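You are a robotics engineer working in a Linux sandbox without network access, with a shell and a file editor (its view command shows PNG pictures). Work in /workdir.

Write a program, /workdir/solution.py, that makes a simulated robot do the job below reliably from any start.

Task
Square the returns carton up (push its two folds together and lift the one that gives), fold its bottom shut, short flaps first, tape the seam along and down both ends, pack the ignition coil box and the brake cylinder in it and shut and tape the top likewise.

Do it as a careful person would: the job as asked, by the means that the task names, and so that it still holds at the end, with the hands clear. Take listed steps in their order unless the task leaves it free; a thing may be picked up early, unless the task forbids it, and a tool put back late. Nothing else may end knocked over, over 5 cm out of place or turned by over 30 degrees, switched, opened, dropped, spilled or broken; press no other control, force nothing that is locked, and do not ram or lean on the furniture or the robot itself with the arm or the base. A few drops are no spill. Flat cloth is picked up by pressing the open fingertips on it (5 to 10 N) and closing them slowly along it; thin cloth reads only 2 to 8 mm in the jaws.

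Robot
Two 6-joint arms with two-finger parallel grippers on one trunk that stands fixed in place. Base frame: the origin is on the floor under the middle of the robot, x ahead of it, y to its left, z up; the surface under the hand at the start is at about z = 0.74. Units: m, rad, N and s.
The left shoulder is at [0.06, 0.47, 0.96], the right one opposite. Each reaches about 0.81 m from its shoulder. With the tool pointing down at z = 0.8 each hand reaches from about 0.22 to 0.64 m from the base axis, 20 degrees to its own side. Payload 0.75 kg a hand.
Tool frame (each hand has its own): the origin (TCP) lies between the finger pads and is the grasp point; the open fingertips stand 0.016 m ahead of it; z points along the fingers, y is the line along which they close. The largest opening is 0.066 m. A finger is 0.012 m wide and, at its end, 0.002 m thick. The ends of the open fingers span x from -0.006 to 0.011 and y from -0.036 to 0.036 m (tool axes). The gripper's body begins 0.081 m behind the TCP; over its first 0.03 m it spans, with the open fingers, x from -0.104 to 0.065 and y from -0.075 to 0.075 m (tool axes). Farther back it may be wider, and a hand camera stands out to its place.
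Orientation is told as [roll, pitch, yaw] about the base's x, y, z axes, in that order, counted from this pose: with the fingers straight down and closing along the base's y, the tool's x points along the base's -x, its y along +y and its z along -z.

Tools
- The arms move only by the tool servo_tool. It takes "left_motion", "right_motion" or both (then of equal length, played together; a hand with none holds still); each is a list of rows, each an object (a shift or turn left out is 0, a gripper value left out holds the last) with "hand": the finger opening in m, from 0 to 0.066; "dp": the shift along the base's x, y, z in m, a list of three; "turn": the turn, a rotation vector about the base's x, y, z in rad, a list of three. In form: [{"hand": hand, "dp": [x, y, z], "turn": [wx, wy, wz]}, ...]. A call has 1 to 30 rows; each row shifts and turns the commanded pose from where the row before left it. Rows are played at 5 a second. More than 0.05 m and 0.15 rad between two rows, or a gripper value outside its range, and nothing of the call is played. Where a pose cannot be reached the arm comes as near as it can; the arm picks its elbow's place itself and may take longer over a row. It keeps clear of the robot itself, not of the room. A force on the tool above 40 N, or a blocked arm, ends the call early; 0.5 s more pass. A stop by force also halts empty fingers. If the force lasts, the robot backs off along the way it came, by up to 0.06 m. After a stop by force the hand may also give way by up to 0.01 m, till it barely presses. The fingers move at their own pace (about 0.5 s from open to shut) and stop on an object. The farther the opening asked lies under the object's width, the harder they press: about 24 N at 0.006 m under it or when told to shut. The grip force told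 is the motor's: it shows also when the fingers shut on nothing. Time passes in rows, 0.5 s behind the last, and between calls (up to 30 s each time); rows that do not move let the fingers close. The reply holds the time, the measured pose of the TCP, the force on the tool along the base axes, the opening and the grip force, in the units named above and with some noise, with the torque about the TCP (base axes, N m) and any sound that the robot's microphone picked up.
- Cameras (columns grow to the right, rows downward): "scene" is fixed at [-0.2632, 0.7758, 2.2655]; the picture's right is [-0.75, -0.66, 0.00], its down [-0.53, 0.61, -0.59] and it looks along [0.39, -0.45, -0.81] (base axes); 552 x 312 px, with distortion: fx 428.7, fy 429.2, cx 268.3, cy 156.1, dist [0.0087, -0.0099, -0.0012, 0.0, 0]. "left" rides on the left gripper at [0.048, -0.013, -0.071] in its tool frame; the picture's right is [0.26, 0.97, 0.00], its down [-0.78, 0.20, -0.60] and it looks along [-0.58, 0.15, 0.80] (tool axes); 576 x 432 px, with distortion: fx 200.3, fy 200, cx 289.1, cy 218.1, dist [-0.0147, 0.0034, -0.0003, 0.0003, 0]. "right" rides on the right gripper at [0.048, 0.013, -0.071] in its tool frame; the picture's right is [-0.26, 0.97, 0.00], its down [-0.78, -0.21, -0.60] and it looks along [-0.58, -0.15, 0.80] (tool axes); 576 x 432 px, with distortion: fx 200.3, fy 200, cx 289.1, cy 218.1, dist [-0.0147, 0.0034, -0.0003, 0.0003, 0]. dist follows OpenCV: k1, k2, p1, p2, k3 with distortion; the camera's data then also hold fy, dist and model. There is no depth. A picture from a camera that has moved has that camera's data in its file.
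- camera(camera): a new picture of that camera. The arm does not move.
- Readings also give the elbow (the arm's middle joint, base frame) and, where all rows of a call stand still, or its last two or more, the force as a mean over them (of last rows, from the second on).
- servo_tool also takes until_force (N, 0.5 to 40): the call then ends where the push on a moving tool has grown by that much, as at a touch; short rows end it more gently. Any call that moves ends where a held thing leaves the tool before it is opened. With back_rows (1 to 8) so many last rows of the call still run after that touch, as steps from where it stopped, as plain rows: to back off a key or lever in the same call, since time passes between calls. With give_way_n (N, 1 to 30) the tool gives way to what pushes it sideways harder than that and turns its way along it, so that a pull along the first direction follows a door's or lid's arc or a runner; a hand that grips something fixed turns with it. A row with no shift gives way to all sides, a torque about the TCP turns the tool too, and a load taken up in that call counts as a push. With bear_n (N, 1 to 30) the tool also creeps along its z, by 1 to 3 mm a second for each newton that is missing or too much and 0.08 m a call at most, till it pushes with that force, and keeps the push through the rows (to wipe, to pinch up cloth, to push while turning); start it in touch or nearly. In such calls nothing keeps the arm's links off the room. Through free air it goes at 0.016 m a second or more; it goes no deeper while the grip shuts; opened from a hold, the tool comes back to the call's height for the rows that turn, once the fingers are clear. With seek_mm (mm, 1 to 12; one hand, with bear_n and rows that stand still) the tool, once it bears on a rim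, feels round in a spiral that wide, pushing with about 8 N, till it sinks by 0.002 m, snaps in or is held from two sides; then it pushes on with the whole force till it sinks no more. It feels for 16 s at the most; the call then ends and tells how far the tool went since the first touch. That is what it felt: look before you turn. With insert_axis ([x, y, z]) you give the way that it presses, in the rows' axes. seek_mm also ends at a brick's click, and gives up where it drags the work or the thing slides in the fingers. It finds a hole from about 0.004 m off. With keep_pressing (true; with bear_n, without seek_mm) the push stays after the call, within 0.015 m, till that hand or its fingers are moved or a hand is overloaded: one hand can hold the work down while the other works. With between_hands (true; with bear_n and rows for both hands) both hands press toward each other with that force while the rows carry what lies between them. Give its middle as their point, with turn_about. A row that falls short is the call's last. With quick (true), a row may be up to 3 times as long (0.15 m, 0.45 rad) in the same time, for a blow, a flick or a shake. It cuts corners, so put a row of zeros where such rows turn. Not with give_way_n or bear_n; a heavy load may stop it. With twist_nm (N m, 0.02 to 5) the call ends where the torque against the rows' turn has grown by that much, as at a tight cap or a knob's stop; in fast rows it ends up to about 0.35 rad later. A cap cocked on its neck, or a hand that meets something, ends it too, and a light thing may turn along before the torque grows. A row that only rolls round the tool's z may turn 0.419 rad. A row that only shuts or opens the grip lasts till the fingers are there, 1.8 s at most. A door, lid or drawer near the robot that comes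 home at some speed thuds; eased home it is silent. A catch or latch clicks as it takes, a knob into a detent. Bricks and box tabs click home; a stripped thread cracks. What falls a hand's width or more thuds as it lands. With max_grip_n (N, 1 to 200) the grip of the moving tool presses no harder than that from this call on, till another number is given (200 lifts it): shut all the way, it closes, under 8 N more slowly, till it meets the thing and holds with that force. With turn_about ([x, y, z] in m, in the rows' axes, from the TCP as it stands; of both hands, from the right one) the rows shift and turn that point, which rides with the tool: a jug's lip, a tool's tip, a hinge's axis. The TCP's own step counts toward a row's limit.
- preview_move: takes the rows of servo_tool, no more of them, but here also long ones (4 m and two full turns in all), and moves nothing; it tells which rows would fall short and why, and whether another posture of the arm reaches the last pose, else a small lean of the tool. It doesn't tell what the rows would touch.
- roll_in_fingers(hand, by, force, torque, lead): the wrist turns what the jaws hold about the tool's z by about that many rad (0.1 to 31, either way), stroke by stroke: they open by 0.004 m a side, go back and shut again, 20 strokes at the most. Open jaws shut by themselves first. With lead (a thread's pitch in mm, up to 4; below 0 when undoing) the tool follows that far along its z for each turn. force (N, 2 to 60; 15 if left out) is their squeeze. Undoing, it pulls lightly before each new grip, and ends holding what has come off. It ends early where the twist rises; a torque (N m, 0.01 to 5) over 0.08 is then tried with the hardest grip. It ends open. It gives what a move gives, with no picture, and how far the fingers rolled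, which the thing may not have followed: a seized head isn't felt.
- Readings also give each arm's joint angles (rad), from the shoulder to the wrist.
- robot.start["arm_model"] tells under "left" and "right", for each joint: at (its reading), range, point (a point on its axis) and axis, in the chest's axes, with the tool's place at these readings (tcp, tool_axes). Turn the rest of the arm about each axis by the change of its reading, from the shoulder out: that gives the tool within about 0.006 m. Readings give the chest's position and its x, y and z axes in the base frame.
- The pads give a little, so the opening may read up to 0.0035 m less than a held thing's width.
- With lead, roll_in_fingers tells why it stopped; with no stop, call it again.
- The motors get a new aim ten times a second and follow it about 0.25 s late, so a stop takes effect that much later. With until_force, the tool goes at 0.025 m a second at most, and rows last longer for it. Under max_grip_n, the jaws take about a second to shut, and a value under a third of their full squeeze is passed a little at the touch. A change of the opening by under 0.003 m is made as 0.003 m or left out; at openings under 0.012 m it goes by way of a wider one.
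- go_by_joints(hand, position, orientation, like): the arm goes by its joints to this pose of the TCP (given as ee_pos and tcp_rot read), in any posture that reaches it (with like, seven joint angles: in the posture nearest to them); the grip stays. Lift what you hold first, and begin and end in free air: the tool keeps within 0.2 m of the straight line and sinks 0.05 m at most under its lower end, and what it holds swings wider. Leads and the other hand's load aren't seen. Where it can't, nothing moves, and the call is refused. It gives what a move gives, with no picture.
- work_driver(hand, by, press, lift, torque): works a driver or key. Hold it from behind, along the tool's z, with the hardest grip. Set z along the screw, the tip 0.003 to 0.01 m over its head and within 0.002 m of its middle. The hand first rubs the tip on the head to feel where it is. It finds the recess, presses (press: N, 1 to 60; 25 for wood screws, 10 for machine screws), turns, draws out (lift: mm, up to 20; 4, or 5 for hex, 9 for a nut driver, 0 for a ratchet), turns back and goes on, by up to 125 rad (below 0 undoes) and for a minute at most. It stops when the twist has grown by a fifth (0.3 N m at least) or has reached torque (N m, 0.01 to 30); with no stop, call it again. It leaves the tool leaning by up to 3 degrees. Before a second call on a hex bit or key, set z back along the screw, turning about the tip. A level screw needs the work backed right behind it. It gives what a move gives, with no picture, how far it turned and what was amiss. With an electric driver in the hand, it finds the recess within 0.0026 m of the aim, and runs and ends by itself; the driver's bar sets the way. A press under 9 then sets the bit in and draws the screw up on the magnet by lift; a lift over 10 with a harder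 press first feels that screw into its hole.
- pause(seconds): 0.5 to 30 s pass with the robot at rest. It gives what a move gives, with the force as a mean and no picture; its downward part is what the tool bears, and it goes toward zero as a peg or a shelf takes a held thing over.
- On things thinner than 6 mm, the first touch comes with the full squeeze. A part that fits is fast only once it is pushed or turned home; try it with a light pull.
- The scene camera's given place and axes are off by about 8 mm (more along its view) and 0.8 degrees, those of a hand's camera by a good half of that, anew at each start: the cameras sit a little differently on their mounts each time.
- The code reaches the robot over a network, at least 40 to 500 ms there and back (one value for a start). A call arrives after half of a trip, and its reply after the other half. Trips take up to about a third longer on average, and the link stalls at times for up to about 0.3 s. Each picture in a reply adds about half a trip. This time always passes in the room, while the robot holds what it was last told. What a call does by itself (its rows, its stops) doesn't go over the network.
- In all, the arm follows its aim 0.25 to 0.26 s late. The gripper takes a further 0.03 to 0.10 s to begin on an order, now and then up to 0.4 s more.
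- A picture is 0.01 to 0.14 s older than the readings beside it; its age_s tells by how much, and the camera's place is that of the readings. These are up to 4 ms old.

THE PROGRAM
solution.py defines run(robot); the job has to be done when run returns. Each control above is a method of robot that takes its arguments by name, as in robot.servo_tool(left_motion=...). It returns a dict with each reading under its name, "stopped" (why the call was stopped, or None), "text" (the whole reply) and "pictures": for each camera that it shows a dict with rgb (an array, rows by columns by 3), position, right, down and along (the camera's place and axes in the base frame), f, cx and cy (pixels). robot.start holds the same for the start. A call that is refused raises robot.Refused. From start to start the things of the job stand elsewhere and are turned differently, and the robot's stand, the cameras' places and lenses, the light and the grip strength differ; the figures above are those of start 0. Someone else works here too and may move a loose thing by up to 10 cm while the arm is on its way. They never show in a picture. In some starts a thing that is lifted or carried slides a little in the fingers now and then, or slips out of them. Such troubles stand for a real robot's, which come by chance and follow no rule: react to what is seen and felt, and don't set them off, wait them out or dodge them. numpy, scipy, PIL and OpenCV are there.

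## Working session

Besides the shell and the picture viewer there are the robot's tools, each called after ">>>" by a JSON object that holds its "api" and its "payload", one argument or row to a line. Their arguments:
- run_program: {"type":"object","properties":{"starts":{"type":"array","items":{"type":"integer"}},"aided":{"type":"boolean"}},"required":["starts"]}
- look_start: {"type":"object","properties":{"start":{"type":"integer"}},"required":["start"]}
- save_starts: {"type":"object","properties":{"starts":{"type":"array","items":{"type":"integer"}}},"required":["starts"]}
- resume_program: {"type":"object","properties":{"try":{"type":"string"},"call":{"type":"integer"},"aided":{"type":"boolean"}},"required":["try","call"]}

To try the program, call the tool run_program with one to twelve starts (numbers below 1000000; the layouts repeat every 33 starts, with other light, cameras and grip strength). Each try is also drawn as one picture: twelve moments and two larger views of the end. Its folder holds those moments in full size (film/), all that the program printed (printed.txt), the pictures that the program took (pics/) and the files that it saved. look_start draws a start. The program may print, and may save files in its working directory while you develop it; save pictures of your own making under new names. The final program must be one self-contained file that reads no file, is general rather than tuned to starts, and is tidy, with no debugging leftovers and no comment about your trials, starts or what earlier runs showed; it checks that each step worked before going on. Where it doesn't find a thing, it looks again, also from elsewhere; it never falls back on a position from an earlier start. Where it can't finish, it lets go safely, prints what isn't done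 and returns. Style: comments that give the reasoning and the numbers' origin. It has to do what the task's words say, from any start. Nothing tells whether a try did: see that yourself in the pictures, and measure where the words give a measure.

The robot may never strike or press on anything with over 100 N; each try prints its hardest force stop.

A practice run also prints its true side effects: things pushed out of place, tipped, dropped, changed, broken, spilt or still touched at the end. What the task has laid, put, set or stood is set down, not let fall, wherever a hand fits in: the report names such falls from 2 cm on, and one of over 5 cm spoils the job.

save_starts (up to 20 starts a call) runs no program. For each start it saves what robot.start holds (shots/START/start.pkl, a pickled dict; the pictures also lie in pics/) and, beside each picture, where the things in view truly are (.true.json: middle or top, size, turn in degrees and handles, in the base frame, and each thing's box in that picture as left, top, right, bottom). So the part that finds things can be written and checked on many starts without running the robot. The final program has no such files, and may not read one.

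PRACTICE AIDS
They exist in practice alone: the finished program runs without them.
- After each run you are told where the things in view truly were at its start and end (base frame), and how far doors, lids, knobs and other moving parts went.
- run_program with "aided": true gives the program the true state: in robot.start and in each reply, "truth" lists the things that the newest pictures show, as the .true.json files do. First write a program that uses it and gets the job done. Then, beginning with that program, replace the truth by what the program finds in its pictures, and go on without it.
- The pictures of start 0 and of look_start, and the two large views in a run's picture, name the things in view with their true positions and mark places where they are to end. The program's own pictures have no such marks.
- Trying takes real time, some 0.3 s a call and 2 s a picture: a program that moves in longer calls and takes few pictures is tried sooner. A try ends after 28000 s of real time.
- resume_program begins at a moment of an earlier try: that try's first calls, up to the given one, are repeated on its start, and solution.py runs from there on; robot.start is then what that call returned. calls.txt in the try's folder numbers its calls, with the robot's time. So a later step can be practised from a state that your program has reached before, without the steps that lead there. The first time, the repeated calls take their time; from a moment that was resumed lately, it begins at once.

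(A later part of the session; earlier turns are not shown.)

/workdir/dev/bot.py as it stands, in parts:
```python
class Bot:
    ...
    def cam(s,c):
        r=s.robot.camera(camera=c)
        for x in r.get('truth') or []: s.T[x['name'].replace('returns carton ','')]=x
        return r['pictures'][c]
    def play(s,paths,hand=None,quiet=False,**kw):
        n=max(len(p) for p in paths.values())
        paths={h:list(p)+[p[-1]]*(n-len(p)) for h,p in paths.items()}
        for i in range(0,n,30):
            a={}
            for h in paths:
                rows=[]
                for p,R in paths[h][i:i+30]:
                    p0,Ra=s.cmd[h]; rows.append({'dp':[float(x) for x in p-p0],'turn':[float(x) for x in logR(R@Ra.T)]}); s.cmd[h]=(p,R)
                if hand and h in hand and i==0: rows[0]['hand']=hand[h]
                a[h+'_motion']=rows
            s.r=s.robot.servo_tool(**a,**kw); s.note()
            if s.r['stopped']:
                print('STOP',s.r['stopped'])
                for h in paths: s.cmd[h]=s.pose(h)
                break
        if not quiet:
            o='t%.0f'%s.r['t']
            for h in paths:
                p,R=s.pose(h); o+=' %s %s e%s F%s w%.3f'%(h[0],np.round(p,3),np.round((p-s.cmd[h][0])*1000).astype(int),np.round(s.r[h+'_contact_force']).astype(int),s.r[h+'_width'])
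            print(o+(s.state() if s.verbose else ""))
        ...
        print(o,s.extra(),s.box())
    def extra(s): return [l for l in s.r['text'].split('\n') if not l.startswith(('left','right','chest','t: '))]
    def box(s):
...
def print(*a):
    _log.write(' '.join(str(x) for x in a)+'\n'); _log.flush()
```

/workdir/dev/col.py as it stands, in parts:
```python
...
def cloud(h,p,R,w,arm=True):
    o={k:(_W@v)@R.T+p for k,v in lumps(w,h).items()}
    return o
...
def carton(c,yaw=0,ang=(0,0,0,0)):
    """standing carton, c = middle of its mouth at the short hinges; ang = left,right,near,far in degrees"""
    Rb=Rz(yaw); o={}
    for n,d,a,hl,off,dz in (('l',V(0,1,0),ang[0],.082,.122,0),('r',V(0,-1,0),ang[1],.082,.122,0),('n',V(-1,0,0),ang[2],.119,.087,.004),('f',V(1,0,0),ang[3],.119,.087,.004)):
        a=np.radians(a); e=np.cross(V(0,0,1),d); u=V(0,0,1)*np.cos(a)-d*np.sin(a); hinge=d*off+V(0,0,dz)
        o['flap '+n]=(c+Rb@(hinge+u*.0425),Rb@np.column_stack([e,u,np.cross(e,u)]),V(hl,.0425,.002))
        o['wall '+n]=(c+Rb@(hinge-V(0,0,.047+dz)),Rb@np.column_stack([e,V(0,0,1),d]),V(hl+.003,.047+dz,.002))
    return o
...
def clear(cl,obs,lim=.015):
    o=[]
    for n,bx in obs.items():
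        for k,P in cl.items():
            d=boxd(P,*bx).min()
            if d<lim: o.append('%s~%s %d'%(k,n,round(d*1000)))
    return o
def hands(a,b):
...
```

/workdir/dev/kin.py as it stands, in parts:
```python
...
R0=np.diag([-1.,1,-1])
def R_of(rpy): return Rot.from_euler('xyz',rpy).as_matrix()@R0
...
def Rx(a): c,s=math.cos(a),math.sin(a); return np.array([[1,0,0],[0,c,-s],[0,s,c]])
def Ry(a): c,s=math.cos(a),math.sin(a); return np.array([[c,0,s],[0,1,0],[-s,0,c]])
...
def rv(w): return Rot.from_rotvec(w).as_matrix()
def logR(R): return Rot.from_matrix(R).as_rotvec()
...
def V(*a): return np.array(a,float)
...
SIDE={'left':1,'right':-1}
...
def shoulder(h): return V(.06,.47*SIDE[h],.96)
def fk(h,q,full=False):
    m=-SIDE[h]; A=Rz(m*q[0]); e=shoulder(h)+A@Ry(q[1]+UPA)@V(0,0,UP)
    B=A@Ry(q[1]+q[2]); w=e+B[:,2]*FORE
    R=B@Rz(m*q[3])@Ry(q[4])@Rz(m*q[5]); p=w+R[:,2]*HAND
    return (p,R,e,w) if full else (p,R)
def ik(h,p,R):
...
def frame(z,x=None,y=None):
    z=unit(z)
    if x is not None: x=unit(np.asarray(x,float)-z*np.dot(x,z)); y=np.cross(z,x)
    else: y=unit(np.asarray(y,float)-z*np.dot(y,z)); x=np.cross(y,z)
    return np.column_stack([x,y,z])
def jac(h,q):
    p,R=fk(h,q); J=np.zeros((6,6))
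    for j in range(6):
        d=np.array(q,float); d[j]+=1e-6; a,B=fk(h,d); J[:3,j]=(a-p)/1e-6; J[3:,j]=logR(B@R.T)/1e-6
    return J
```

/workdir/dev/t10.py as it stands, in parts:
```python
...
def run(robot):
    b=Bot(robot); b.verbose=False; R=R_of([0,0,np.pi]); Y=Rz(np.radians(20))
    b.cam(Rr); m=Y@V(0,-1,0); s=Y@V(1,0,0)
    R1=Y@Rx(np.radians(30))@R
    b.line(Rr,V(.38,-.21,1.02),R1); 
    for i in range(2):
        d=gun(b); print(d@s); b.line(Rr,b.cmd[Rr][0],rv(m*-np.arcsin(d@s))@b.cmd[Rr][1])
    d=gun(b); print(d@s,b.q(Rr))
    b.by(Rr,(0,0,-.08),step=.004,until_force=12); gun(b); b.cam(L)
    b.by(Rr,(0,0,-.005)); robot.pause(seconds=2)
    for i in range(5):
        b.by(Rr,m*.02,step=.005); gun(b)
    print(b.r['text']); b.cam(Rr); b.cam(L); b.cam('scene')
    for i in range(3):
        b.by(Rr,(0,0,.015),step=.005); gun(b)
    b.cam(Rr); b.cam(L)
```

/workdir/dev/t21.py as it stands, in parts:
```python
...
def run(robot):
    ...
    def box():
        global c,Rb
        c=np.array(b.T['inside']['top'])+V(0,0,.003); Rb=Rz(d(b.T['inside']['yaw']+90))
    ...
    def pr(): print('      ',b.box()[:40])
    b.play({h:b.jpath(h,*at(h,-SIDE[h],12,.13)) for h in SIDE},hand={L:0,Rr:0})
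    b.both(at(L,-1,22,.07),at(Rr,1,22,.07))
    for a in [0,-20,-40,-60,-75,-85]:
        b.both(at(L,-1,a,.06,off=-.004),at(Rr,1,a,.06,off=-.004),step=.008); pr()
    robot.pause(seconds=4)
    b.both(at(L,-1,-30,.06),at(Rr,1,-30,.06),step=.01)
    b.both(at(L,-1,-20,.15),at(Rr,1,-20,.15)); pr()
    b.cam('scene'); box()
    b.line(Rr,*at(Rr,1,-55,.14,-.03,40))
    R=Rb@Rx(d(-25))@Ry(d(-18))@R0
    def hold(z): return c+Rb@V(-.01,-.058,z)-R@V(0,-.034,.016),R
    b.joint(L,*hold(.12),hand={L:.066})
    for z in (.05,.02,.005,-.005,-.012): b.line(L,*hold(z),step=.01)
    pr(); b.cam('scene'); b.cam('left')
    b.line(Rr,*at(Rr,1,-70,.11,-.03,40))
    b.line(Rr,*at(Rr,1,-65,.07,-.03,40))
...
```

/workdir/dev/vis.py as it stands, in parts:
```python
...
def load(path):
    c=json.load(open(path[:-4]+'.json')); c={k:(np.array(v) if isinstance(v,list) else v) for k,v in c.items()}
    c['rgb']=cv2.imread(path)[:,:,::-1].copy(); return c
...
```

>>> {"api": "run_program", "payload": {
  "starts": [0],
  "aided": true
}}

```text
start 0: the program ran to its end; ended at 55 s after 32 calls; force stops 0; side effects: none; picture: runs/037_start0/film.png
truly, at the start (base frame, m): returns carton middle [0.352, -0.065, 0.742], turned -90.0 degrees; ignition coil box middle [0.461, 0.373, 0.767], turned -166.0 degrees; returns carton inside top [0.307, -0.065, 0.828], turned -90.0 degrees; brake cylinder middle [0.409, 0.245, 0.763], turned 80.0 degrees; returns carton left wall middle [0.352, -0.03, 0.749], turned to 2.0 degrees (shut 90.0, open 0.0); returns carton left bottom flap middle [0.262, -0.03, 0.749], turned to 0.0 degrees (shut 90.0, open 0.0); returns carton front bottom flap middle [0.258, -0.065, 0.742], turned to 0.0 degrees (shut 90.0, open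 0.0); returns carton left top flap middle [0.442, -0.03, 0.749], turned to 0.0 degrees (shut 90.0, open 0.0); returns carton front top flap middle [0.446, -0.065, 0.742], turned to 0.0 degrees (shut 90.0, open 0.0); returns carton back wall middle [0.352, -0.235, 0.752], turned to 178.0 degrees (shut 90.0, open 0.0); returns carton back bottom flap middle [0.258, -0.235, 0.752], turned to 0.0 degrees (shut 90.0, open 0.0); returns carton back top flap middle [0.446, -0.235, 0.752], turned to 0.0 degrees (shut 90.0, open 0.0); carton leaflet middle [0.682, -0.15, 0.873], turned -90.0 degrees
truly, at the end (base frame, m): returns carton middle [0.352, -0.065, 0.742], turned -90.0 degrees; ignition coil box middle [0.461, 0.373, 0.767], turned -166.0 degrees; returns carton inside top [0.307, -0.065, 0.828], turned -90.0 degrees; brake cylinder middle [0.409, 0.245, 0.763], turned 80.0 degrees; returns carton right top flap middle [0.442, -0.27, 0.745], turned to -0.0 degrees (shut 90.0, open 0.0); returns carton right wall middle [0.352, -0.27, 0.745], turned to 2.0 degrees (shut 90.0, open 0.0); returns carton back top flap middle [0.446, -0.235, 0.752], turned to 0.0 degrees (shut 90.0, open 0.0); returns carton back wall middle [0.352, -0.235, 0.752], turned to 178.0 degrees (shut 90.0, open 0.0); red tape gun middle [0.565, -0.625, 0.769], turned 0.0 degrees; returns carton back bottom flap middle [0.258, -0.235, 0.752], turned to 0.0 degrees (shut 90.0, open 0.0); returns carton front top flap middle [0.446, -0.065, 0.742], turned to 0.0 degrees (shut 90.0, open 0.0); carton leaflet middle [0.682, -0.15, 0.873], turned -90.0 degrees; returns carton front bottom flap middle [0.258, -0.065, 0.742], turned to 0.0 degrees (shut 90.0, open 0.0); returns carton left wall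 middle [0.352, -0.03, 0.749], turned to 2.0 degrees (shut 90.0, open 0.0); returns carton left top flap middle [0.442, -0.03, 0.749], turned to 0.0 degrees (shut 90.0, open 0.0); returns carton left bottom flap middle [0.262, -0.03, 0.749], turned to 0.0 degrees (shut 90.0, open 0.0)
truly, parts that move: returns carton left wall turns from 90 (shut) to 0 (open) degrees: 2 at the start, 2 to 2 on the way, 2 at the end; returns carton left bottom flap turns from 90 (shut) to 0 (open) degrees: 0 at the start, 0 to 0 on the way, 0 at the end; returns carton front bottom flap turns from 90 (shut) to 0 (open) degrees: 0 at the start, 0 to 0 on the way, 0 at the end; returns carton left top flap turns from 90 (shut) to 0 (open) degrees: 0 at the start, 0 to 0 on the way, 0 at the end; returns carton front top flap turns from 90 (shut) to 0 (open) degrees: 0 at the start, 0 to 0 on the way, 0 at the end; returns carton back wall turns from 90 (shut) to 0 (open) degrees: 178 at the start, 178 to 178 on the way, 178 at the end; returns carton back bottom flap turns from 90 (shut) to 0 (open) degrees: 0 at the start, 0 to 0 on the way, 0 at the end; returns carton back top flap turns from 90 (shut) to 0 (open) degrees: 0 at the start, 0 to 0 on the way, 0 at the end
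```

```bash
cd /workdir && cat runs/037*/log.txt
```

```text
t3 r [ 0.399 -0.45   0.851] e[-1  1  1] F[ 8  1 -2] w0.000
first
t4 r [ 0.398 -0.45   0.851] e[-2  0  1] F[ 8  0 -1] w0.000
t5 r [ 0.4  -0.45  0.81] e[ 0  0 10] F[1 0 3] w0.000
pause in air after going down
t10 r [ 0.393 -0.45   0.848] e[-7  0 -2] F[-1  1 -5] w0.000
t12 r [ 0.399 -0.45   0.809] e[-1  0  9] F[2 0 3] w0.000
t12 r [ 0.393 -0.449  0.846] e[-7  1 -4] F[ 0  0 -4] w0.000
t18 r [ 0.401 -0.449  0.81 ] e[1 1 9] F[2 0 2] w0.000
pause in air after going up
t19 r [ 0.393 -0.449  0.845] e[-7  1 -5] F[-1  0 -5] w0.000
t20 r [ 0.4   -0.449  0.809] e[-1  1  9] F[2 0 2] w0.000
t22 r [ 0.4   -0.449  0.766] e[0 1 9] F[ 1 -1  3] w0.000
t23 r [ 0.4   -0.45   0.757] e[ 0  1 11] F[-2  0 15] w0.000
t27 r [ 0.4   -0.45   0.757] e[ 0  1 11] F[-2 -1 17] w0.000
press, still rows
t29 r [ 0.392 -0.449  0.848] e[-8  1 -3] F[ 0  1 -5] w0.000
t30 r [ 0.4   -0.45   0.808] e[0 0 8] F[2 0 3] w0.000
t31 r [ 0.399 -0.45   0.766] e[-1  0  9] F[2 1 2] w0.000
t32 r [ 0.399 -0.45   0.757] e[-1  0 11] F[-3  0 15] w0.000
[ 0.3988 -0.4502  0.7569] [-3.3, -0.8, 16.9]
press, pause
t38 r [ 0.392 -0.45   0.848] e[-8  1 -2] F[-1  0 -5] w0.000
t39 r [ 0.398 -0.45   0.81 ] e[-2  0 10] F[1 1 2] w0.000
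t41 r [ 0.4   -0.45   0.767] e[ 0  0 10] F[1 0 3] w0.000
t42 r [ 0.399 -0.45   0.757] e[-1 -1 11] F[-3  0 16] w0.000
t43 l [0.334 0.25  1.063] e[-1  0 -4] F[-3  2 -4] w0.066
t48 l [0.334 0.25  1.065] e[ 0  0 -2] F[-1  1 -1] w0.066
[ 0.3988 -0.4505  0.7568] [-2.9, 0.7, 17.7]
press, other hand moves
t49 r [ 0.39  -0.45   0.848] e[-10   0  -2] F[-1  1 -5] w0.000
t50 r [ 0.399 -0.45   0.81 ] e[-1  0 10] F[1 0 3] w0.000
t51 r [ 0.4   -0.45   0.766] e[0 0 9] F[ 2 -1  3] w0.000
t53 r [ 0.399 -0.45   0.757] e[-1 -1 11] F[-2  0 14] w0.000
press, camera
t54 r [ 0.393 -0.45   0.847] e[-7  0 -3] F[ 0 -1 -5] w0.000
t55 r [ 0.4   -0.45   0.809] e[0 0 9] F[3 0 3] w0.000
```

```bash
cd /workdir && sed -n '100,118p' runs/035*/calls.txt | tr '\n' ';'; python3 - <<'E'
import re
s=open('/workdir/dev/bot.py').read()
s=s.replace("            if s.r['stopped']:\n","            x=s.extra()\n            if x and not s.r['stopped']: print('NOTE',x)\n            if s.r['stopped']:\n")
s=s.replace("if not l.startswith(('left','right','chest','t: '))]","if l and not l.startswith(('left_','right_','chest','t: ','truth'))]")
open('/workdir/dev/bot.py','w').write(s)
t=open('/workdir/dev/t21.py').read()
t=t[:t.index("    b.cam('scene'); box()")]+"    print(b.r['text'])\n"
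open('/workdir/dev/t24.py','w').write(t)
E
cat dev/kin.py dev/bot.py dev/t24.py > solution.py
```

```text
100 163.2 s camera;101 163.3 s camera;102 166.6 s servo_tool;103 168.0 s servo_tool;104 169.1 s servo_tool;105 170.4 s servo_tool;106 171.6 s servo_tool;107 172.8 s servo_tool;108 173.8 s servo_tool;109 174.8 s servo_tool;110 179.3 s pause;111 180.9 s servo_tool;112 182.1 s servo_tool;113 182.1 s camera;114 183.8 s servo_tool;115 186.8 s servo_tool;116 188.7 s servo_tool;117 190.1 s servo_tool;118 191.1 s servo_tool;
```

>>> {"api": "resume_program", "payload": {
  "try": "031_start0",
  "call": 100,
  "aided": true
}}

```text
start 0: the program ran to its end; ended at 182 s after 12 calls; force stops 0; side effects: none; picture: runs/038_start0/film.png
truly, at the start (base frame, m): returns carton middle [0.352, -0.065, 0.742], turned -90.0 degrees; ignition coil box middle [0.461, 0.373, 0.767], turned -166.0 degrees; returns carton inside top [0.307, -0.065, 0.828], turned -90.0 degrees; brake cylinder middle [0.409, 0.245, 0.763], turned 80.0 degrees; returns carton left wall middle [0.352, -0.03, 0.749], turned to 2.0 degrees (shut 90.0, open 0.0); returns carton left bottom flap middle [0.262, -0.03, 0.749], turned to 0.0 degrees (shut 90.0, open 0.0); returns carton front bottom flap middle [0.258, -0.065, 0.742], turned to 0.0 degrees (shut 90.0, open 0.0); returns carton left top flap middle [0.442, -0.03, 0.749], turned to 0.0 degrees (shut 90.0, open 0.0); returns carton front top flap middle [0.446, -0.065, 0.742], turned to 0.0 degrees (shut 90.0, open 0.0); returns carton back wall middle [0.352, -0.235, 0.752], turned to 178.0 degrees (shut 90.0, open 0.0); returns carton back bottom flap middle [0.258, -0.235, 0.752], turned to 0.0 degrees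 (shut 90.0, open 0.0); returns carton back top flap middle [0.446, -0.235, 0.752], turned to 0.0 degrees (shut 90.0, open 0.0); carton leaflet middle [0.682, -0.15, 0.873], turned -90.0 degrees
truly, at the end (base frame, m): returns carton middle [0.252, 0.017, 0.876], turned -88.0 degrees; ignition coil box middle [0.461, 0.373, 0.767], turned -166.0 degrees; returns carton inside top [0.339, 0.02, 0.921], turned -88.0 degrees; brake cylinder middle [0.409, 0.245, 0.763], turned 80.0 degrees; returns carton front bottom flap middle [0.23, 0.016, 0.964], turned to -31.1 degrees (shut 90.0, open 0.0); returns carton back bottom flap middle [0.448, 0.008, 0.964], turned to -31.2 degrees (shut 90.0, open 0.0); returns carton left bottom flap middle [0.332, 0.092, 0.936], turned to 72.9 degrees (shut 90.0, open 0.0); returns carton right bottom flap middle [0.345, -0.069, 0.938], turned to 70.3 degrees (shut 90.0, open 0.0); returns carton back wall middle [0.425, 0.007, 0.876], turned to 95.5 degrees (shut 90.0, open 0.0); returns carton left wall middle [0.335, 0.134, 0.876], turned to 84.5 degrees (shut 90.0, open 0.0); returns carton right wall middle [0.343, -0.11, 0.876], turned to 84.5 degrees (shut 90.0, open 0.0); returns carton front top flap middle [0.253, 0.017, 0.783], turned to 1.5 degrees (shut 90.0, open 0.0); returns carton back top flap middle [0.425, 0.007, 0.783], turned to 0.1 degrees (shut 90.0, open 0.0); returns carton left top flap middle [0.335, 0.134, 0.787], turned to 0.0 degrees (shut 90.0, open 0.0); returns carton right top flap middle [0.343, -0.11, 0.787], turned to -0.0 degrees (shut 90.0, open 0.0); carton leaflet middle [0.682, -0.15, 0.873], turned -90.0 degrees
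truly, parts that move: returns carton left wall turns from 90 (shut) to 0 (open) degrees: 2 at the start, 2 to 89.3 on the way, 84.5 at the end; returns carton left bottom flap turns from 90 (shut) to 0 (open) degrees: 0 at the start, 0 to 73 on the way, 72.9 at the end; returns carton front bottom flap turns from 90 (shut) to 0 (open) degrees: 0 at the start, -57.8 to 0 on the way, -31.1 at the end; returns carton left top flap turns from 90 (shut) to 0 (open) degrees: 0 at the start, 0 to 0 on the way, 0 at the end; returns carton front top flap turns from 90 (shut) to 0 (open) degrees: 0 at the start, 0 to 1.6 on the way, 1.5 at the end; returns carton back wall turns from 90 (shut) to 0 (open) degrees: 178 at the start, 90.7 to 178 on the way, 95.5 at the end; returns carton back bottom flap turns from 90 (shut) to 0 (open) degrees: 0 at the start, -57.5 to 0 on the way, -31.2 at the end; returns carton back top flap turns from 90 (shut) to 0 (open) degrees: 0 at the start, 0 to 0.2 on the way, 0.1 at the end
```

```bash
cd /workdir && cat runs/038*/log.txt | sed 's/ L\[[^]]*\].*//; s/ w0.0..//g' | grep -v '^   '
```

```text
NOTE ["left joints allow a turn about the tool's z of: [5.411, -0.524]", "right joints allow a turn about the tool's z of: [0.524, -5.411]"]
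t167 l [0.277 0.023 1.077] e[1 3 8] F[-4  7 -4] r [ 0.404 -0.002  1.075] e[1 0 6] F[-9 -8 -5]
NOTE ["left joints allow a turn about the tool's z of: [5.411, -0.524]", "right joints allow a turn about the tool's z of: [0.698, -5.236]"]
t168 l [0.277 0.021 1.024] e[ 2  1 16] F[ 1 -1  4] r [ 0.405 -0.001  1.011] e[2 1 4] F[6 6 3]
NOTE ["left joints allow a turn about the tool's z of: [5.411, -0.524]", "right joints allow a turn about the tool's z of: [0.698, -5.236]"]
t169 l [0.263 0.021 1.007] e[7 0 6] F[ 6 -8  3] r [ 0.419 -0.002  1.008] e[-2  1  7] F[-9 -8 -3]
NOTE ["left joints allow a turn about the tool's z of: [5.411, -0.524]", "right joints allow a turn about the tool's z of: [0.698, -5.236]"]
t170 l [0.248 0.024 1.007] e[12  2  8] F[ 8 -8  2] r [0.432 0.004 1.007] e[-11   8   9] F[-11  -8   0]
NOTE ["left joints allow a turn about the tool's z of: [5.585, -0.524]", "right joints allow a turn about the tool's z of: [0.698, -5.236]"]
t171 l [0.229 0.024 1.001] e[13  1 12] F[ 7 -8  5] r [0.45  0.005 1.003] e[-11   9  13] F[-11  -8   2]
NOTE ["left joints allow a turn about the tool's z of: [5.585, -0.524]", "right joints allow a turn about the tool's z of: [0.698, -5.236]"]
t172 l [0.22  0.025 0.99 ] e[18  2 16] F[ 8 -5  7] r [0.46  0.008 0.988] e[-15  13  14] F[-12  -8   3]
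NOTE ["left joints allow a turn about the tool's z of: [5.585, -0.524]", "right joints allow a turn about the tool's z of: [0.698, -5.236]"]
t173 l [0.211 0.025 0.98 ] e[16  2 20] F[ 6 -4  7] r [0.468 0.008 0.977] e[-15  13  16] F[-10  -6   4]
NOTE ["left joints allow a turn about the tool's z of: [5.585, -0.524]", "right joints allow a turn about the tool's z of: [0.698, -5.236]"]
t174 l [0.207 0.024 0.973] e[14  1 23] F[4 0 9] r [0.474 0.008 0.97 ] e[-12  13  19] F[0 2 9]
NOTE ["left joints allow a turn about the tool's z of: [5.585, -0.524]", "right joints allow a turn about the tool's z of: [0.698, -5.236]"]
t181 l [0.218 0.025 0.997] e[-1  3  6] F[-2  5 -3] r [0.46  0.    0.983] e[ 1  5 -8] F[10 11  1]
NOTE ['right hand out of reach, approached as far as the arm can: row 3 (row 3: the arm is stretched; short by 0.005 m and 0.0 rad)', "left joints allow a turn about the tool's z of: [5.585, -0.349]", "right joints allow a turn about the tool's z of: [0.524, -5.411]"]
t182 l [0.204 0.022 1.056] e[  7  -1 -25] F[ 0 -1 -4] r [ 0.475 -0.002  1.058] e[ -6   4 -23] F[-5 -4  0]
t: 181.8
left_ee_pos: [0.204, 0.0225, 1.056]
left_tcp_rot: [-0.009, 0.55, 1.55]
left_contact_force: [0.0, -1.0, -4.5]
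left_torque: [-0.22, -0.04, 0.02]
left_width: 0.0
left_grasp_force: 19.1
left_joint angles: [1.171, 0.047, 0.0, 1.625, 0.253, 0.97, 2.632]
left_elbow: [0.089, 0.402, 1.257]
right_ee_pos: [0.4749, -0.0015, 1.0577]
right_tcp_rot: [0.012, 0.574, -1.611]
right_contact_force: [-5.4, -3.8, -0.5]
right_torque: [0.15, -0.04, 0.01]
right_width: 0.0
right_grasp_force: 19.0
right_joint angles: [0.723, 0.89, 0.0, 0.26, 0.394, 1.564, 2.421]
right_elbow: [0.263, -0.291, 1.1031]
right hand out of reach, approached as far as the arm can: row 3 (row 3: the arm is stretched; short by 0.005 m and 0.0 rad)
left joints allow a turn about the tool's z of: [5.585, -0.349]
right joints allow a turn about the tool's z of: [0.524, -5.411]
chest position: [0.0001, 0.0001, 0.96]
chest axes: [[1.0, 0.0, 0.0], [0.0, 1.0, 0.0], [0.0, 0.0, 1.0]]
```

```bash
cd /workdir
cat > dev/a.py <<'E'
from kin import *
import pickle,glob
from scipy.optimize import least_squares
np.set_printoptions(suppress=True,precision=2,linewidth=200)
S=[]
for f in sorted(glob.glob('../runs/036*/track.pkl')):
  D0=pickle.load(open(f,'rb'))
  for h in SIDE:
    D=[x for x in D0 if x[0]==h]; q=np.array([x[1] for x in D]); F=[fk(h,x,True) for x in q]; sh=shoulder(h)
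    def rad(p,x): a=-SIDE[h]*x[0]; return (p-sh)@V(np.cos(a),np.sin(a),0)
    re=np.array([rad(x[2],y) for x,y in zip(F,q)]); rw=np.array([rad(x[3],y) for x,y in zip(F,q)]); rt=np.array([rad(x[0],y) for x,y in zip(F,q)])
    g=np.zeros((len(q),6)); g[:,1]=.8*re+1.2*rw+.4*rt; g[:,2]=rw-re+.4*(rt-re); g[:,4]=rt-rw
    S.append((h,q,g,np.array([jac(h,x) for x in q]),np.array([x[3][0]-f[0] for x,f in zip(D,F)]),np.array([x[4] for x in D])))
def sim(p,s):
    h,q,g,J,E,_=s; a,b,c=p[:6],p[6:12],p[12:18]; e=np.zeros(6); out=[]
    for i in range(len(q)):
        band=(a+b*abs(g[i]))*1e-3; e=np.clip(e-(q[i]-q[i-1]),-band,band); out.append(J[i,:3]@(e+c*g[i]*1e-3))
    r=(E-np.array(out))[1:]*1000; return r
def res(p): return np.concatenate([np.concatenate([(lambda r:(r-r.mean(0)).ravel())(sim(p,s)) for s in S]),.05*p])
p=least_squares(res,np.r_[3,4,8,3,3,1,0,10,0,0,0,0,np.zeros(6)],diff_step=1e-2,loss='soft_l1',f_scale=2,max_nfev=15).x
print(p.reshape(3,6))
for s in S: r=sim(p,s); print(s[0],r.mean(0),r.std(0),s[4].std(0)*1000); 
print(sim(p,S[1])[:,2].round(0)); print(sim(p,S[4])[:,2].round(0))
E
cd dev && time python3 a.py
```

```text
[[ 2.84  2.96  7.94  2.26  3.3   0.  ]
 [-0.   12.65 -2.06  0.   -2.32  0.  ]
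 [ 0.   22.33 16.81  0.    7.52  0.  ]]
left [ 0.25 -1.12  5.09] [0.71 0.77 1.09] [2.34 1.78 4.48]
right [0.09 0.04 8.75] [0.9  0.67 1.1 ] [2.66 2.   5.01]
left [ 1.11 -1.16  7.39] [0.68 0.82 0.89] [1.76 1.34 3.34]
right [-1.3  -1.38  6.02] [0.87 1.2  1.21] [1.92 1.93 4.44]
left [1.3  0.26 8.98] [0.64 0.8  1.03] [2.1  1.62 4.35]
right [ 0.11 -0.98  6.94] [0.61 0.67 0.84] [1.91 1.33 5.16]
[10.  7.  7.  7.  9. 10. 10. 10.  9.  9.  9. 10.  8.  7.  8.  8.  8. 10.  9.  9.  9.  9.  9.  9.  9.  8.  8.  9. 13. 12.  9.  8.  8.  8.  9.  9. 10.  9.  7.  9.  9.  9. 10.  9.  8.  8.  9.  6.  9.
 12.  8.  8. 13. 10.  9. 10. 10. 11.  8.  8.  9.  9.  7.  8.  8.  8.  6.  8.  8.  8.  9.  9.  9.  8.  8. 10.  9.  8.  9.  8.  8.  8. 10.  9. 10.  8.  9.  9.  8. 10.  9.  8.  8.  9.  8.  8.  9. 10.
  9.  9. 10.  9. 10. 10.  9.  9.  9. 10.  8.  8.  9.  8.  8.  9.  8.  9.  7.  9.  8.  7.  9.  8.  8.  8.  8.]
[ 8.  9.  9.  8.  9. 10.  9.  8.  9.  8.  9.  8.  8.  7.  9.  9.  8.  8.  8.  8.  8.  8.  8.  9.  9.  9.  9.  9.  8.  8.  9.  9.  9.  9.  8.  8.  8. 10.  9.  9.  9.  9.  9. 10.  9. 10. 10.  6.  7.
  8.  9. 10. 11. 10.  9.  8.  7. 10.  8.  8.  9.  9.  9.  8. 10.  8.  9.  9.  8.  9.  9.  9.  9.  9. 11.  9.  9.  9. 10.  9.  9.  8.  8.  9. 10. 11. 11.  9.  9. 10.  9.  9.  9.  9.  9.  8.  9. 10.
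  6.  5. 10. 10.  9. 10. 10. 11. 10. 10. 10.  9. 10.  9.  9. 10.  8.  9. 10. 10. 11. 10. 11. 10. 11. 11. 11.]
real	0m2.345s
user	0m3.368s
sys	0m0.101s
```

```bash
cd /workdir
cat > dev/mo.py <<'E'
L, RT = 'left', 'right'
Z = V(0, 0, 1)
TIP = .016
rad = np.radians
class Unreachable(Exception): pass
def load_terms(h, q):
    p, _, e, w = fk(h, q, True); a = -SIDE[h] * q[0]; out = V(math.cos(a), math.sin(a), 0)
    re, rw, rt = ((x - shoulder(h)) @ out for x in (e, w, p))
    g1 = .8 * re + 1.2 * rw + .4 * rt
    sag = V(0, .0223 * g1, .0168 * (rw - re + .4 * (rt - re)), 0, .0075 * (rt - rw), 0)
    return sag, V(.0028, .003 + .0127 * abs(g1), .0071, .0023, .0033, 0)
def solve(h, pose, near):
    qs = [q for q in ik(h, *pose) if q[2] > .4]
    if not qs: raise Unreachable('%s hand at %s' % (h, np.round(pose[0], 3)))
    return min(qs, key=lambda q: abs(q - near).sum())
def between(a, b, f):
    return a[0] + (b[0] - a[0]) * f, rv(logR(b[1] @ a[1].T) * f) @ a[1]
def rows_needed(a, b, step, turn):
    return int(max(np.linalg.norm(b[0] - a[0]) / step, np.linalg.norm(logR(b[1] @ a[1].T)) / turn)) + 1
class Hands:
    def __init__(s, robot):
        s.robot, s.r = robot, robot.start
        s.q, s.lead, s.sent, s.aim = {}, {}, {}, {}
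        for h in SIDE: s.resync(h)
    def pose(s, h): return np.array(s.r[h + '_ee_pos']), R_of(s.r[h + '_tcp_rot'])
    def joints(s, h): return np.delete(s.r[h + '_joint angles'], 2)
    def force(s, h): return np.array(s.r[h + '_contact_force'])
    def width(s, h): return s.r[h + '_width']
    def lag(s, h): return s.pose(h)[0] - s.aim[h][0]
    def resync(s, h, stopped=False):
        s.q[h], s.aim[h], s.lead[h] = s.joints(h), s.pose(h), np.zeros(6)
        s.sent[h] = s.pose(h) if stopped else fk(h, s.q[h] - load_terms(h, s.q[h])[0])
    def call(s, tool, **kw):
        s.r = getattr(s.robot, tool)(**kw); return s.r
    def play(s, paths, grip=None, free=False, **kw):
        n = max(len(p) for p in paths.values())
        plan = {}
        for h, path in paths.items():
            q, lead, plan[h] = s.q[h], s.lead[h], []
            for pose in list(path) + [path[-1]] * (n - len(path)):
                q1 = solve(h, pose, q)
                if abs(q1 - q).max() > 1.2: raise Unreachable('%s wrist would flip at %s' % (h, np.round(pose[0], 3)))
                sag, band = load_terms(h, q1)
                lead = np.clip(lead + 6 * (q1 - q), -band, band); q = q1
                plan[h].append((fk(h, q + lead - sag), q, lead, pose))
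        rows = {h: [] for h in paths}; last = {h: s.sent[h] for h in paths}
        for i in range(n):
            m = max(rows_needed(last[h], plan[h][i][0], .048, .145) for h in paths)
            for h in paths:
                rows[h] += [(between(last[h], plan[h][i][0], k / m), *plan[h][i][1:]) for k in range(1, m + 1)]
                last[h] = plan[h][i][0]
        done = True
        for i in range(0, len(rows[h]), 30):
            args = {}
            for h in paths:
                args[h + '_motion'] = out = []
                for pose, s.q[h], s.lead[h], s.aim[h] in rows[h][i:i + 30]:
                    out.append({'dp': (pose[0] - s.sent[h][0]).tolist(), 'turn': logR(pose[1] @ s.sent[h][1].T).tolist()})
                    s.sent[h] = pose
                if grip and h in grip and i == 0: out[0]['hand'] = float(grip[h])
            r = s.call('servo_tool', **args, **kw)
            if r['stopped'] or 'as far as the arm can' in r['text']:
                for h in paths: s.resync(h, bool(r['stopped']))
                done = False; break
        s.report(paths)
        if done and free:
            for h in paths:
                p, R = s.pose(h); w = logR(R @ s.aim[h][1].T)
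                s.sent[h] = s.sent[h][0] + .7 * s.lag(h), rv(.7 * w) @ s.sent[h][1]
        return done
    def report(s, hands): pass
    def through(s, ways, step=.03, **kw):
        """Straight lines through the given poses; both hands in step."""
        paths = {h: [s.aim[h]] for h in ways}
        for i in range(max(len(w) for w in ways.values())):
            ends = {h: (paths[h][-1], w[min(i, len(w) - 1)]) for h, w in ways.items()}
            n = max(rows_needed(a, b, step, min(.12, 8 * step)) for a, b in ends.values())
            for h, (a, b) in ends.items(): paths[h] += [between(a, b, k / n) for k in range(1, n + 1)]
        return s.play({h: p[1:] for h, p in paths.items()}, **kw)
    def to(s, poses, step=.03, **kw): return s.through({h: [p] for h, p in poses.items()}, step, **kw)
    def by(s, shifts, step=.03, **kw): return s.to({h: (s.aim[h][0] + V(*d), s.aim[h][1]) for h, d in shifts.items()}, step, **kw)
    def hold(s, hands, rows=2, **kw): return s.play({h: [s.aim[h]] * rows for h in hands}, **kw)
    def grip(s, widths, rows=3, **kw): return s.hold(widths, rows, grip=widths, **kw)
    def swing(s, poses, **kw):
        """Evenly in the joints, which gets round the wrist's limits."""
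        ends = {}
        for h, pose in poses.items():
            qs = [q for q in ik(h, *pose) if q[2] > .4 and q[4] * s.q[h][4] > 0]
            if not qs: raise Unreachable('%s hand at %s' % (h, np.round(pose[0], 3)))
            ends[h] = qs[0]
        n = 1
        while True:
            paths = {h: [fk(h, s.q[h] + (q - s.q[h]) * k / n) for k in range(n + 1)] for h, q in ends.items()}
            if all(rows_needed(a, b, .04, .135) == 1 for p in paths.values() for a, b in zip(p, p[1:])) and all(abs(q - s.q[h]).max() / n < .3 for h, q in ends.items()): break
            n += 1 + n // 6
        return s.play({h: p[1:] for h, p in paths.items()}, **kw)
E
cat > dev/dbg.py <<'E'
np.set_printoptions(suppress=True,precision=4,linewidth=200)
_log=open('log.txt','w')
def print(*a):
    _log.write(' '.join(str(x) for x in a)+'\n'); _log.flush()
class Dbg(Hands):
    verbose=True; quiet=False
    def __init__(s,robot):
        s.T={}; s.seen=[]; s.n=0; super().__init__(robot); s.note(s.r)
    def note(s,r):
        t=r.get('truth') or []
        for x in t: s.T[x['name'].replace('returns carton ','')]=x
        s.seen=[x['name'].replace('returns carton ','') for x in t]
    def call(s,tool,**kw):
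        r=super().call(tool,**kw); s.note(r); s.n+=1
        x=[l for l in r['text'].split('\n') if l and not l.startswith(('left_','right_','chest','t: ','truth')) and 'joints allow' not in l]
        if x: print('  NOTE',x)
        return r
    def cam(s,c):
        r=s.robot.camera(camera=c); s.note(r); s.n+=1; return r['pictures'][c]
    def state(s):
        T=s.T; o=''
        if 'inside' in s.seen: o+=' c%s y%g'%(str(T['inside']['top']).replace('0.','.').replace(' ',''),T['inside']['yaw']+90)
        for n in ['left wall','right wall','back wall']:
            if n in s.seen: o+=' W%g'%round(T[n]['now'] if n!='back wall' else 180-T[n]['now'],1); break
        for e in ['bottom','top']:
            o+=' '+e[0]+':'+','.join('%s%d'%(w[0],round(T[w+' '+e+' flap']['now'])) for w in ['left','right','front','back'] if w+' '+e+' flap' in s.seen)
        return o
    def report(s,hands):
        if s.quiet: return
        o='#%d t%.0f'%(s.n,s.r['t']); f=lambda v:','.join('%d'%round(x) for x in v)
        for h in hands:
            p,R=s.pose(h); o+=' %s(%s) e%s r%.0f F%s w%.0f'%(h[0].upper(),f(p*1000),f(s.lag(h)*1000),np.degrees(np.linalg.norm(logR(R@s.aim[h][1].T))),f(s.force(h)),s.width(h)*1000)
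        print(o+(s.state() if s.verbose else ''))
E
cat > dev/b.sh <<'E'
#!/bin/bash
cd /workdir/dev; cat kin.py mo.py dbg.py "$@" > ../solution.py; python3 -m py_compile ../solution.py
E
cat > dev/l.sh <<'E'
#!/bin/bash
d=$(ls -d /workdir/runs/* | tail -1); n=$(basename $d | cut -c1-3); for d in /workdir/runs/${n}_*; do echo == $d; cat $d/log.txt $d/printed.txt; tail -1 $d/calls.txt; done
E
chmod +x dev/*.sh
cat > dev/a.py <<'E'
from col import *
exec(open('mo.py').read())
np.set_printoptions(suppress=True,precision=2,linewidth=200)
c=V(.337,.008,.9237); d=np.radians
R=Rx(d(-25))@Ry(d(-18))@R0; p=c+V(-.01,-.058,-.004)-R@V(0,-.034,.016); cl=cloud('left',p,R,.066)
def fork(a,dl,r,ins,sx):
    u=V(-np.sin(d(a)),0,np.cos(d(a))); z=-(u*np.cos(d(dl))+V(0,-1,0)*np.sin(d(dl))); R=frame(z,x=sx*u)
    return c+V(.087,-.119+ins,.004)+u*r-z*.016,R
for dl in (45,60,75,90):
  for sx in (1,-1):
    print(dl,sx)
    for a in (-32,0,30,50,65):
        P=fork(a,dl,.05,.035,sx); g=cloud('right',*P,.004); o=carton(c,0,(95,95,-32,a)); o.pop('flap f')
        print('   ',a,ik('right',*P)[:1],hands(cl,g),clear(g,o))
E
cd dev && python3 a.py
```

```text
45 1
    -32 [array([0.47, 0.68, 1.08, 0.93, 1.47, 2.13])] fin-1~tip-1 117 []
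    0 [array([0.59, 0.32, 1.57, 0.82, 0.93, 1.75])] fin-1~fin-1 88 []
    30 [array([0.74, 0.12, 1.96, 1.03, 0.34, 1.23])] fin-1~fin-1 55 []
    50 [array([ 0.86,  0.1 ,  2.17,  2.91,  0.24, -0.84])] fin-1~fin-1 43 []
    65 [array([ 0.93,  0.17,  2.28, -2.98,  0.58, -1.36])] fin-1~fin-1 38 ['fin-1~flap r 12', 'fin-1~wall r 14', 'rail~wall r 13']
45 -1
    -32 [array([ 0.47,  0.68,  1.08,  0.93,  1.47, -1.01])] fin-1~tip+1 117 []
    0 [array([ 0.59,  0.32,  1.57,  0.82,  0.93, -1.39])] fin-1~fin+1 88 []
    30 [array([ 0.74,  0.12,  1.96,  1.03,  0.34, -1.91])] fin-1~fin+1 55 []
    50 [array([0.86, 0.1 , 2.17, 2.91, 0.24, 2.3 ])] fin-1~fin+1 44 []
    65 [array([ 0.93,  0.17,  2.28, -2.98,  0.58,  1.78])] fin-1~fin+1 39 ['fin+1~flap r 12', 'fin+1~wall r 14', 'rail~wall r 13', 'mount~flap n -1']
60 1
    -32 [array([0.43, 0.59, 1.37, 1.2 , 1.29, 1.89])] fin-1~tip-1 116 []
    0 [array([0.52, 0.33, 1.73, 1.26, 0.91, 1.34])] fin-1~fin-1 90 []
    30 [array([0.63, 0.18, 2.03, 1.71, 0.59, 0.48])] fin-1~fin-1 62 []
    50 [array([ 0.71,  0.17,  2.2 ,  2.33,  0.6 , -0.38])] fin-1~fin-1 49 []
    65 [array([ 0.75,  0.23,  2.28,  2.67,  0.78, -0.91])] fin-1~fin-1 44 ['fin-1~flap r 8', 'fin-1~wall r 10']
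60 -1
    -32 [array([ 0.43,  0.59,  1.37,  1.2 ,  1.29, -1.26])] fin-1~tip+1 116 []
    0 [array([ 0.52,  0.33,  1.73,  1.26,  0.91, -1.8 ])] fin-1~fin+1 90 []
    30 [array([ 0.63,  0.18,  2.03,  1.71,  0.59, -2.66])] fin-1~fin+1 62 []
    50 [array([0.71, 0.17, 2.2 , 2.33, 0.6 , 2.76])] fin-1~fin+1 50 []
    65 [array([0.75, 0.23, 2.28, 2.67, 0.78, 2.23])] fin-1~fin+1 44 ['fin+1~flap r 8', 'fin+1~wall r 10']
75 1
    -32 [array([0.42, 0.56, 1.6 , 1.53, 1.22, 1.6 ])] fin-1~tip-1 115 []
    0 [array([0.47, 0.39, 1.83, 1.64, 1.04, 0.97])] fin-1~tip-1 91 []
    30 [array([0.54, 0.3 , 2.04, 1.9 , 0.94, 0.23])] fin-1~tip-1 65 []
    50 [array([ 0.58,  0.31,  2.15,  2.12,  0.96, -0.31])] fin-1~tip-1 53 []
    65 [array([ 0.61,  0.35,  2.2 ,  2.27,  1.04, -0.7 ])] fin-1~tip-1 46 ['fin-1~flap r 4', 'fin-1~wall r 5']
75 -1
    -32 [array([ 0.42,  0.56,  1.6 ,  1.53,  1.22, -1.54])] fin-1~tip+1 115 []
    0 [array([ 0.47,  0.39,  1.83,  1.64,  1.04, -2.17])] fin-1~tip+1 92 []
    30 [array([ 0.54,  0.3 ,  2.04,  1.9 ,  0.94, -2.91])] fin-1~tip+1 66 []
    50 [array([0.58, 0.31, 2.15, 2.12, 0.96, 2.83])] fin-1~tip+1 53 []
    65 [array([0.61, 0.35, 2.2 , 2.27, 1.04, 2.44])] fin-1~tip+1 47 ['fin+1~flap r 4', 'fin+1~wall r 5']
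90 1
    -32 [array([0.43, 0.58, 1.76, 1.88, 1.27, 1.31])] fin-1~fin-1 113 []
    0 [array([0.46, 0.5 , 1.87, 1.91, 1.26, 0.71])] fin-1~tip-1 92 []
    30 [array([0.48, 0.47, 1.97, 1.95, 1.27, 0.12])] fin-1~tip-1 66 []
    50 [array([ 0.5 ,  0.48,  2.02,  1.98,  1.28, -0.29])] fin-1~tip-1 54 ['fin-1~flap r 7', 'fin-1~wall r 8']
    65 [array([ 0.51,  0.49,  2.04,  2.  ,  1.29, -0.59])] fin-1~tip-1 47 ['tip-1~flap r 14', 'fin-1~flap r -1', 'fin-1~wall r 1']
90 -1
    -32 [array([ 0.43,  0.58,  1.76,  1.88,  1.27, -1.83])] fin-1~fin+1 112 []
    0 [array([ 0.46,  0.5 ,  1.87,  1.91,  1.26, -2.43])] fin-1~tip+1 92 []
    30 [array([ 0.48,  0.47,  1.97,  1.95,  1.27, -3.02])] fin-1~tip+1 67 []
    50 [array([0.5 , 0.48, 2.02, 1.98, 1.28, 2.85])] fin-1~tip+1 54 ['fin+1~flap r 7', 'fin+1~wall r 8']
    65 [array([0.51, 0.49, 2.04, 2.  , 1.29, 2.55])] fin-1~tip+1 48 ['tip+1~flap r 14', 'fin+1~flap r -1', 'fin+1~wall r 1']
```

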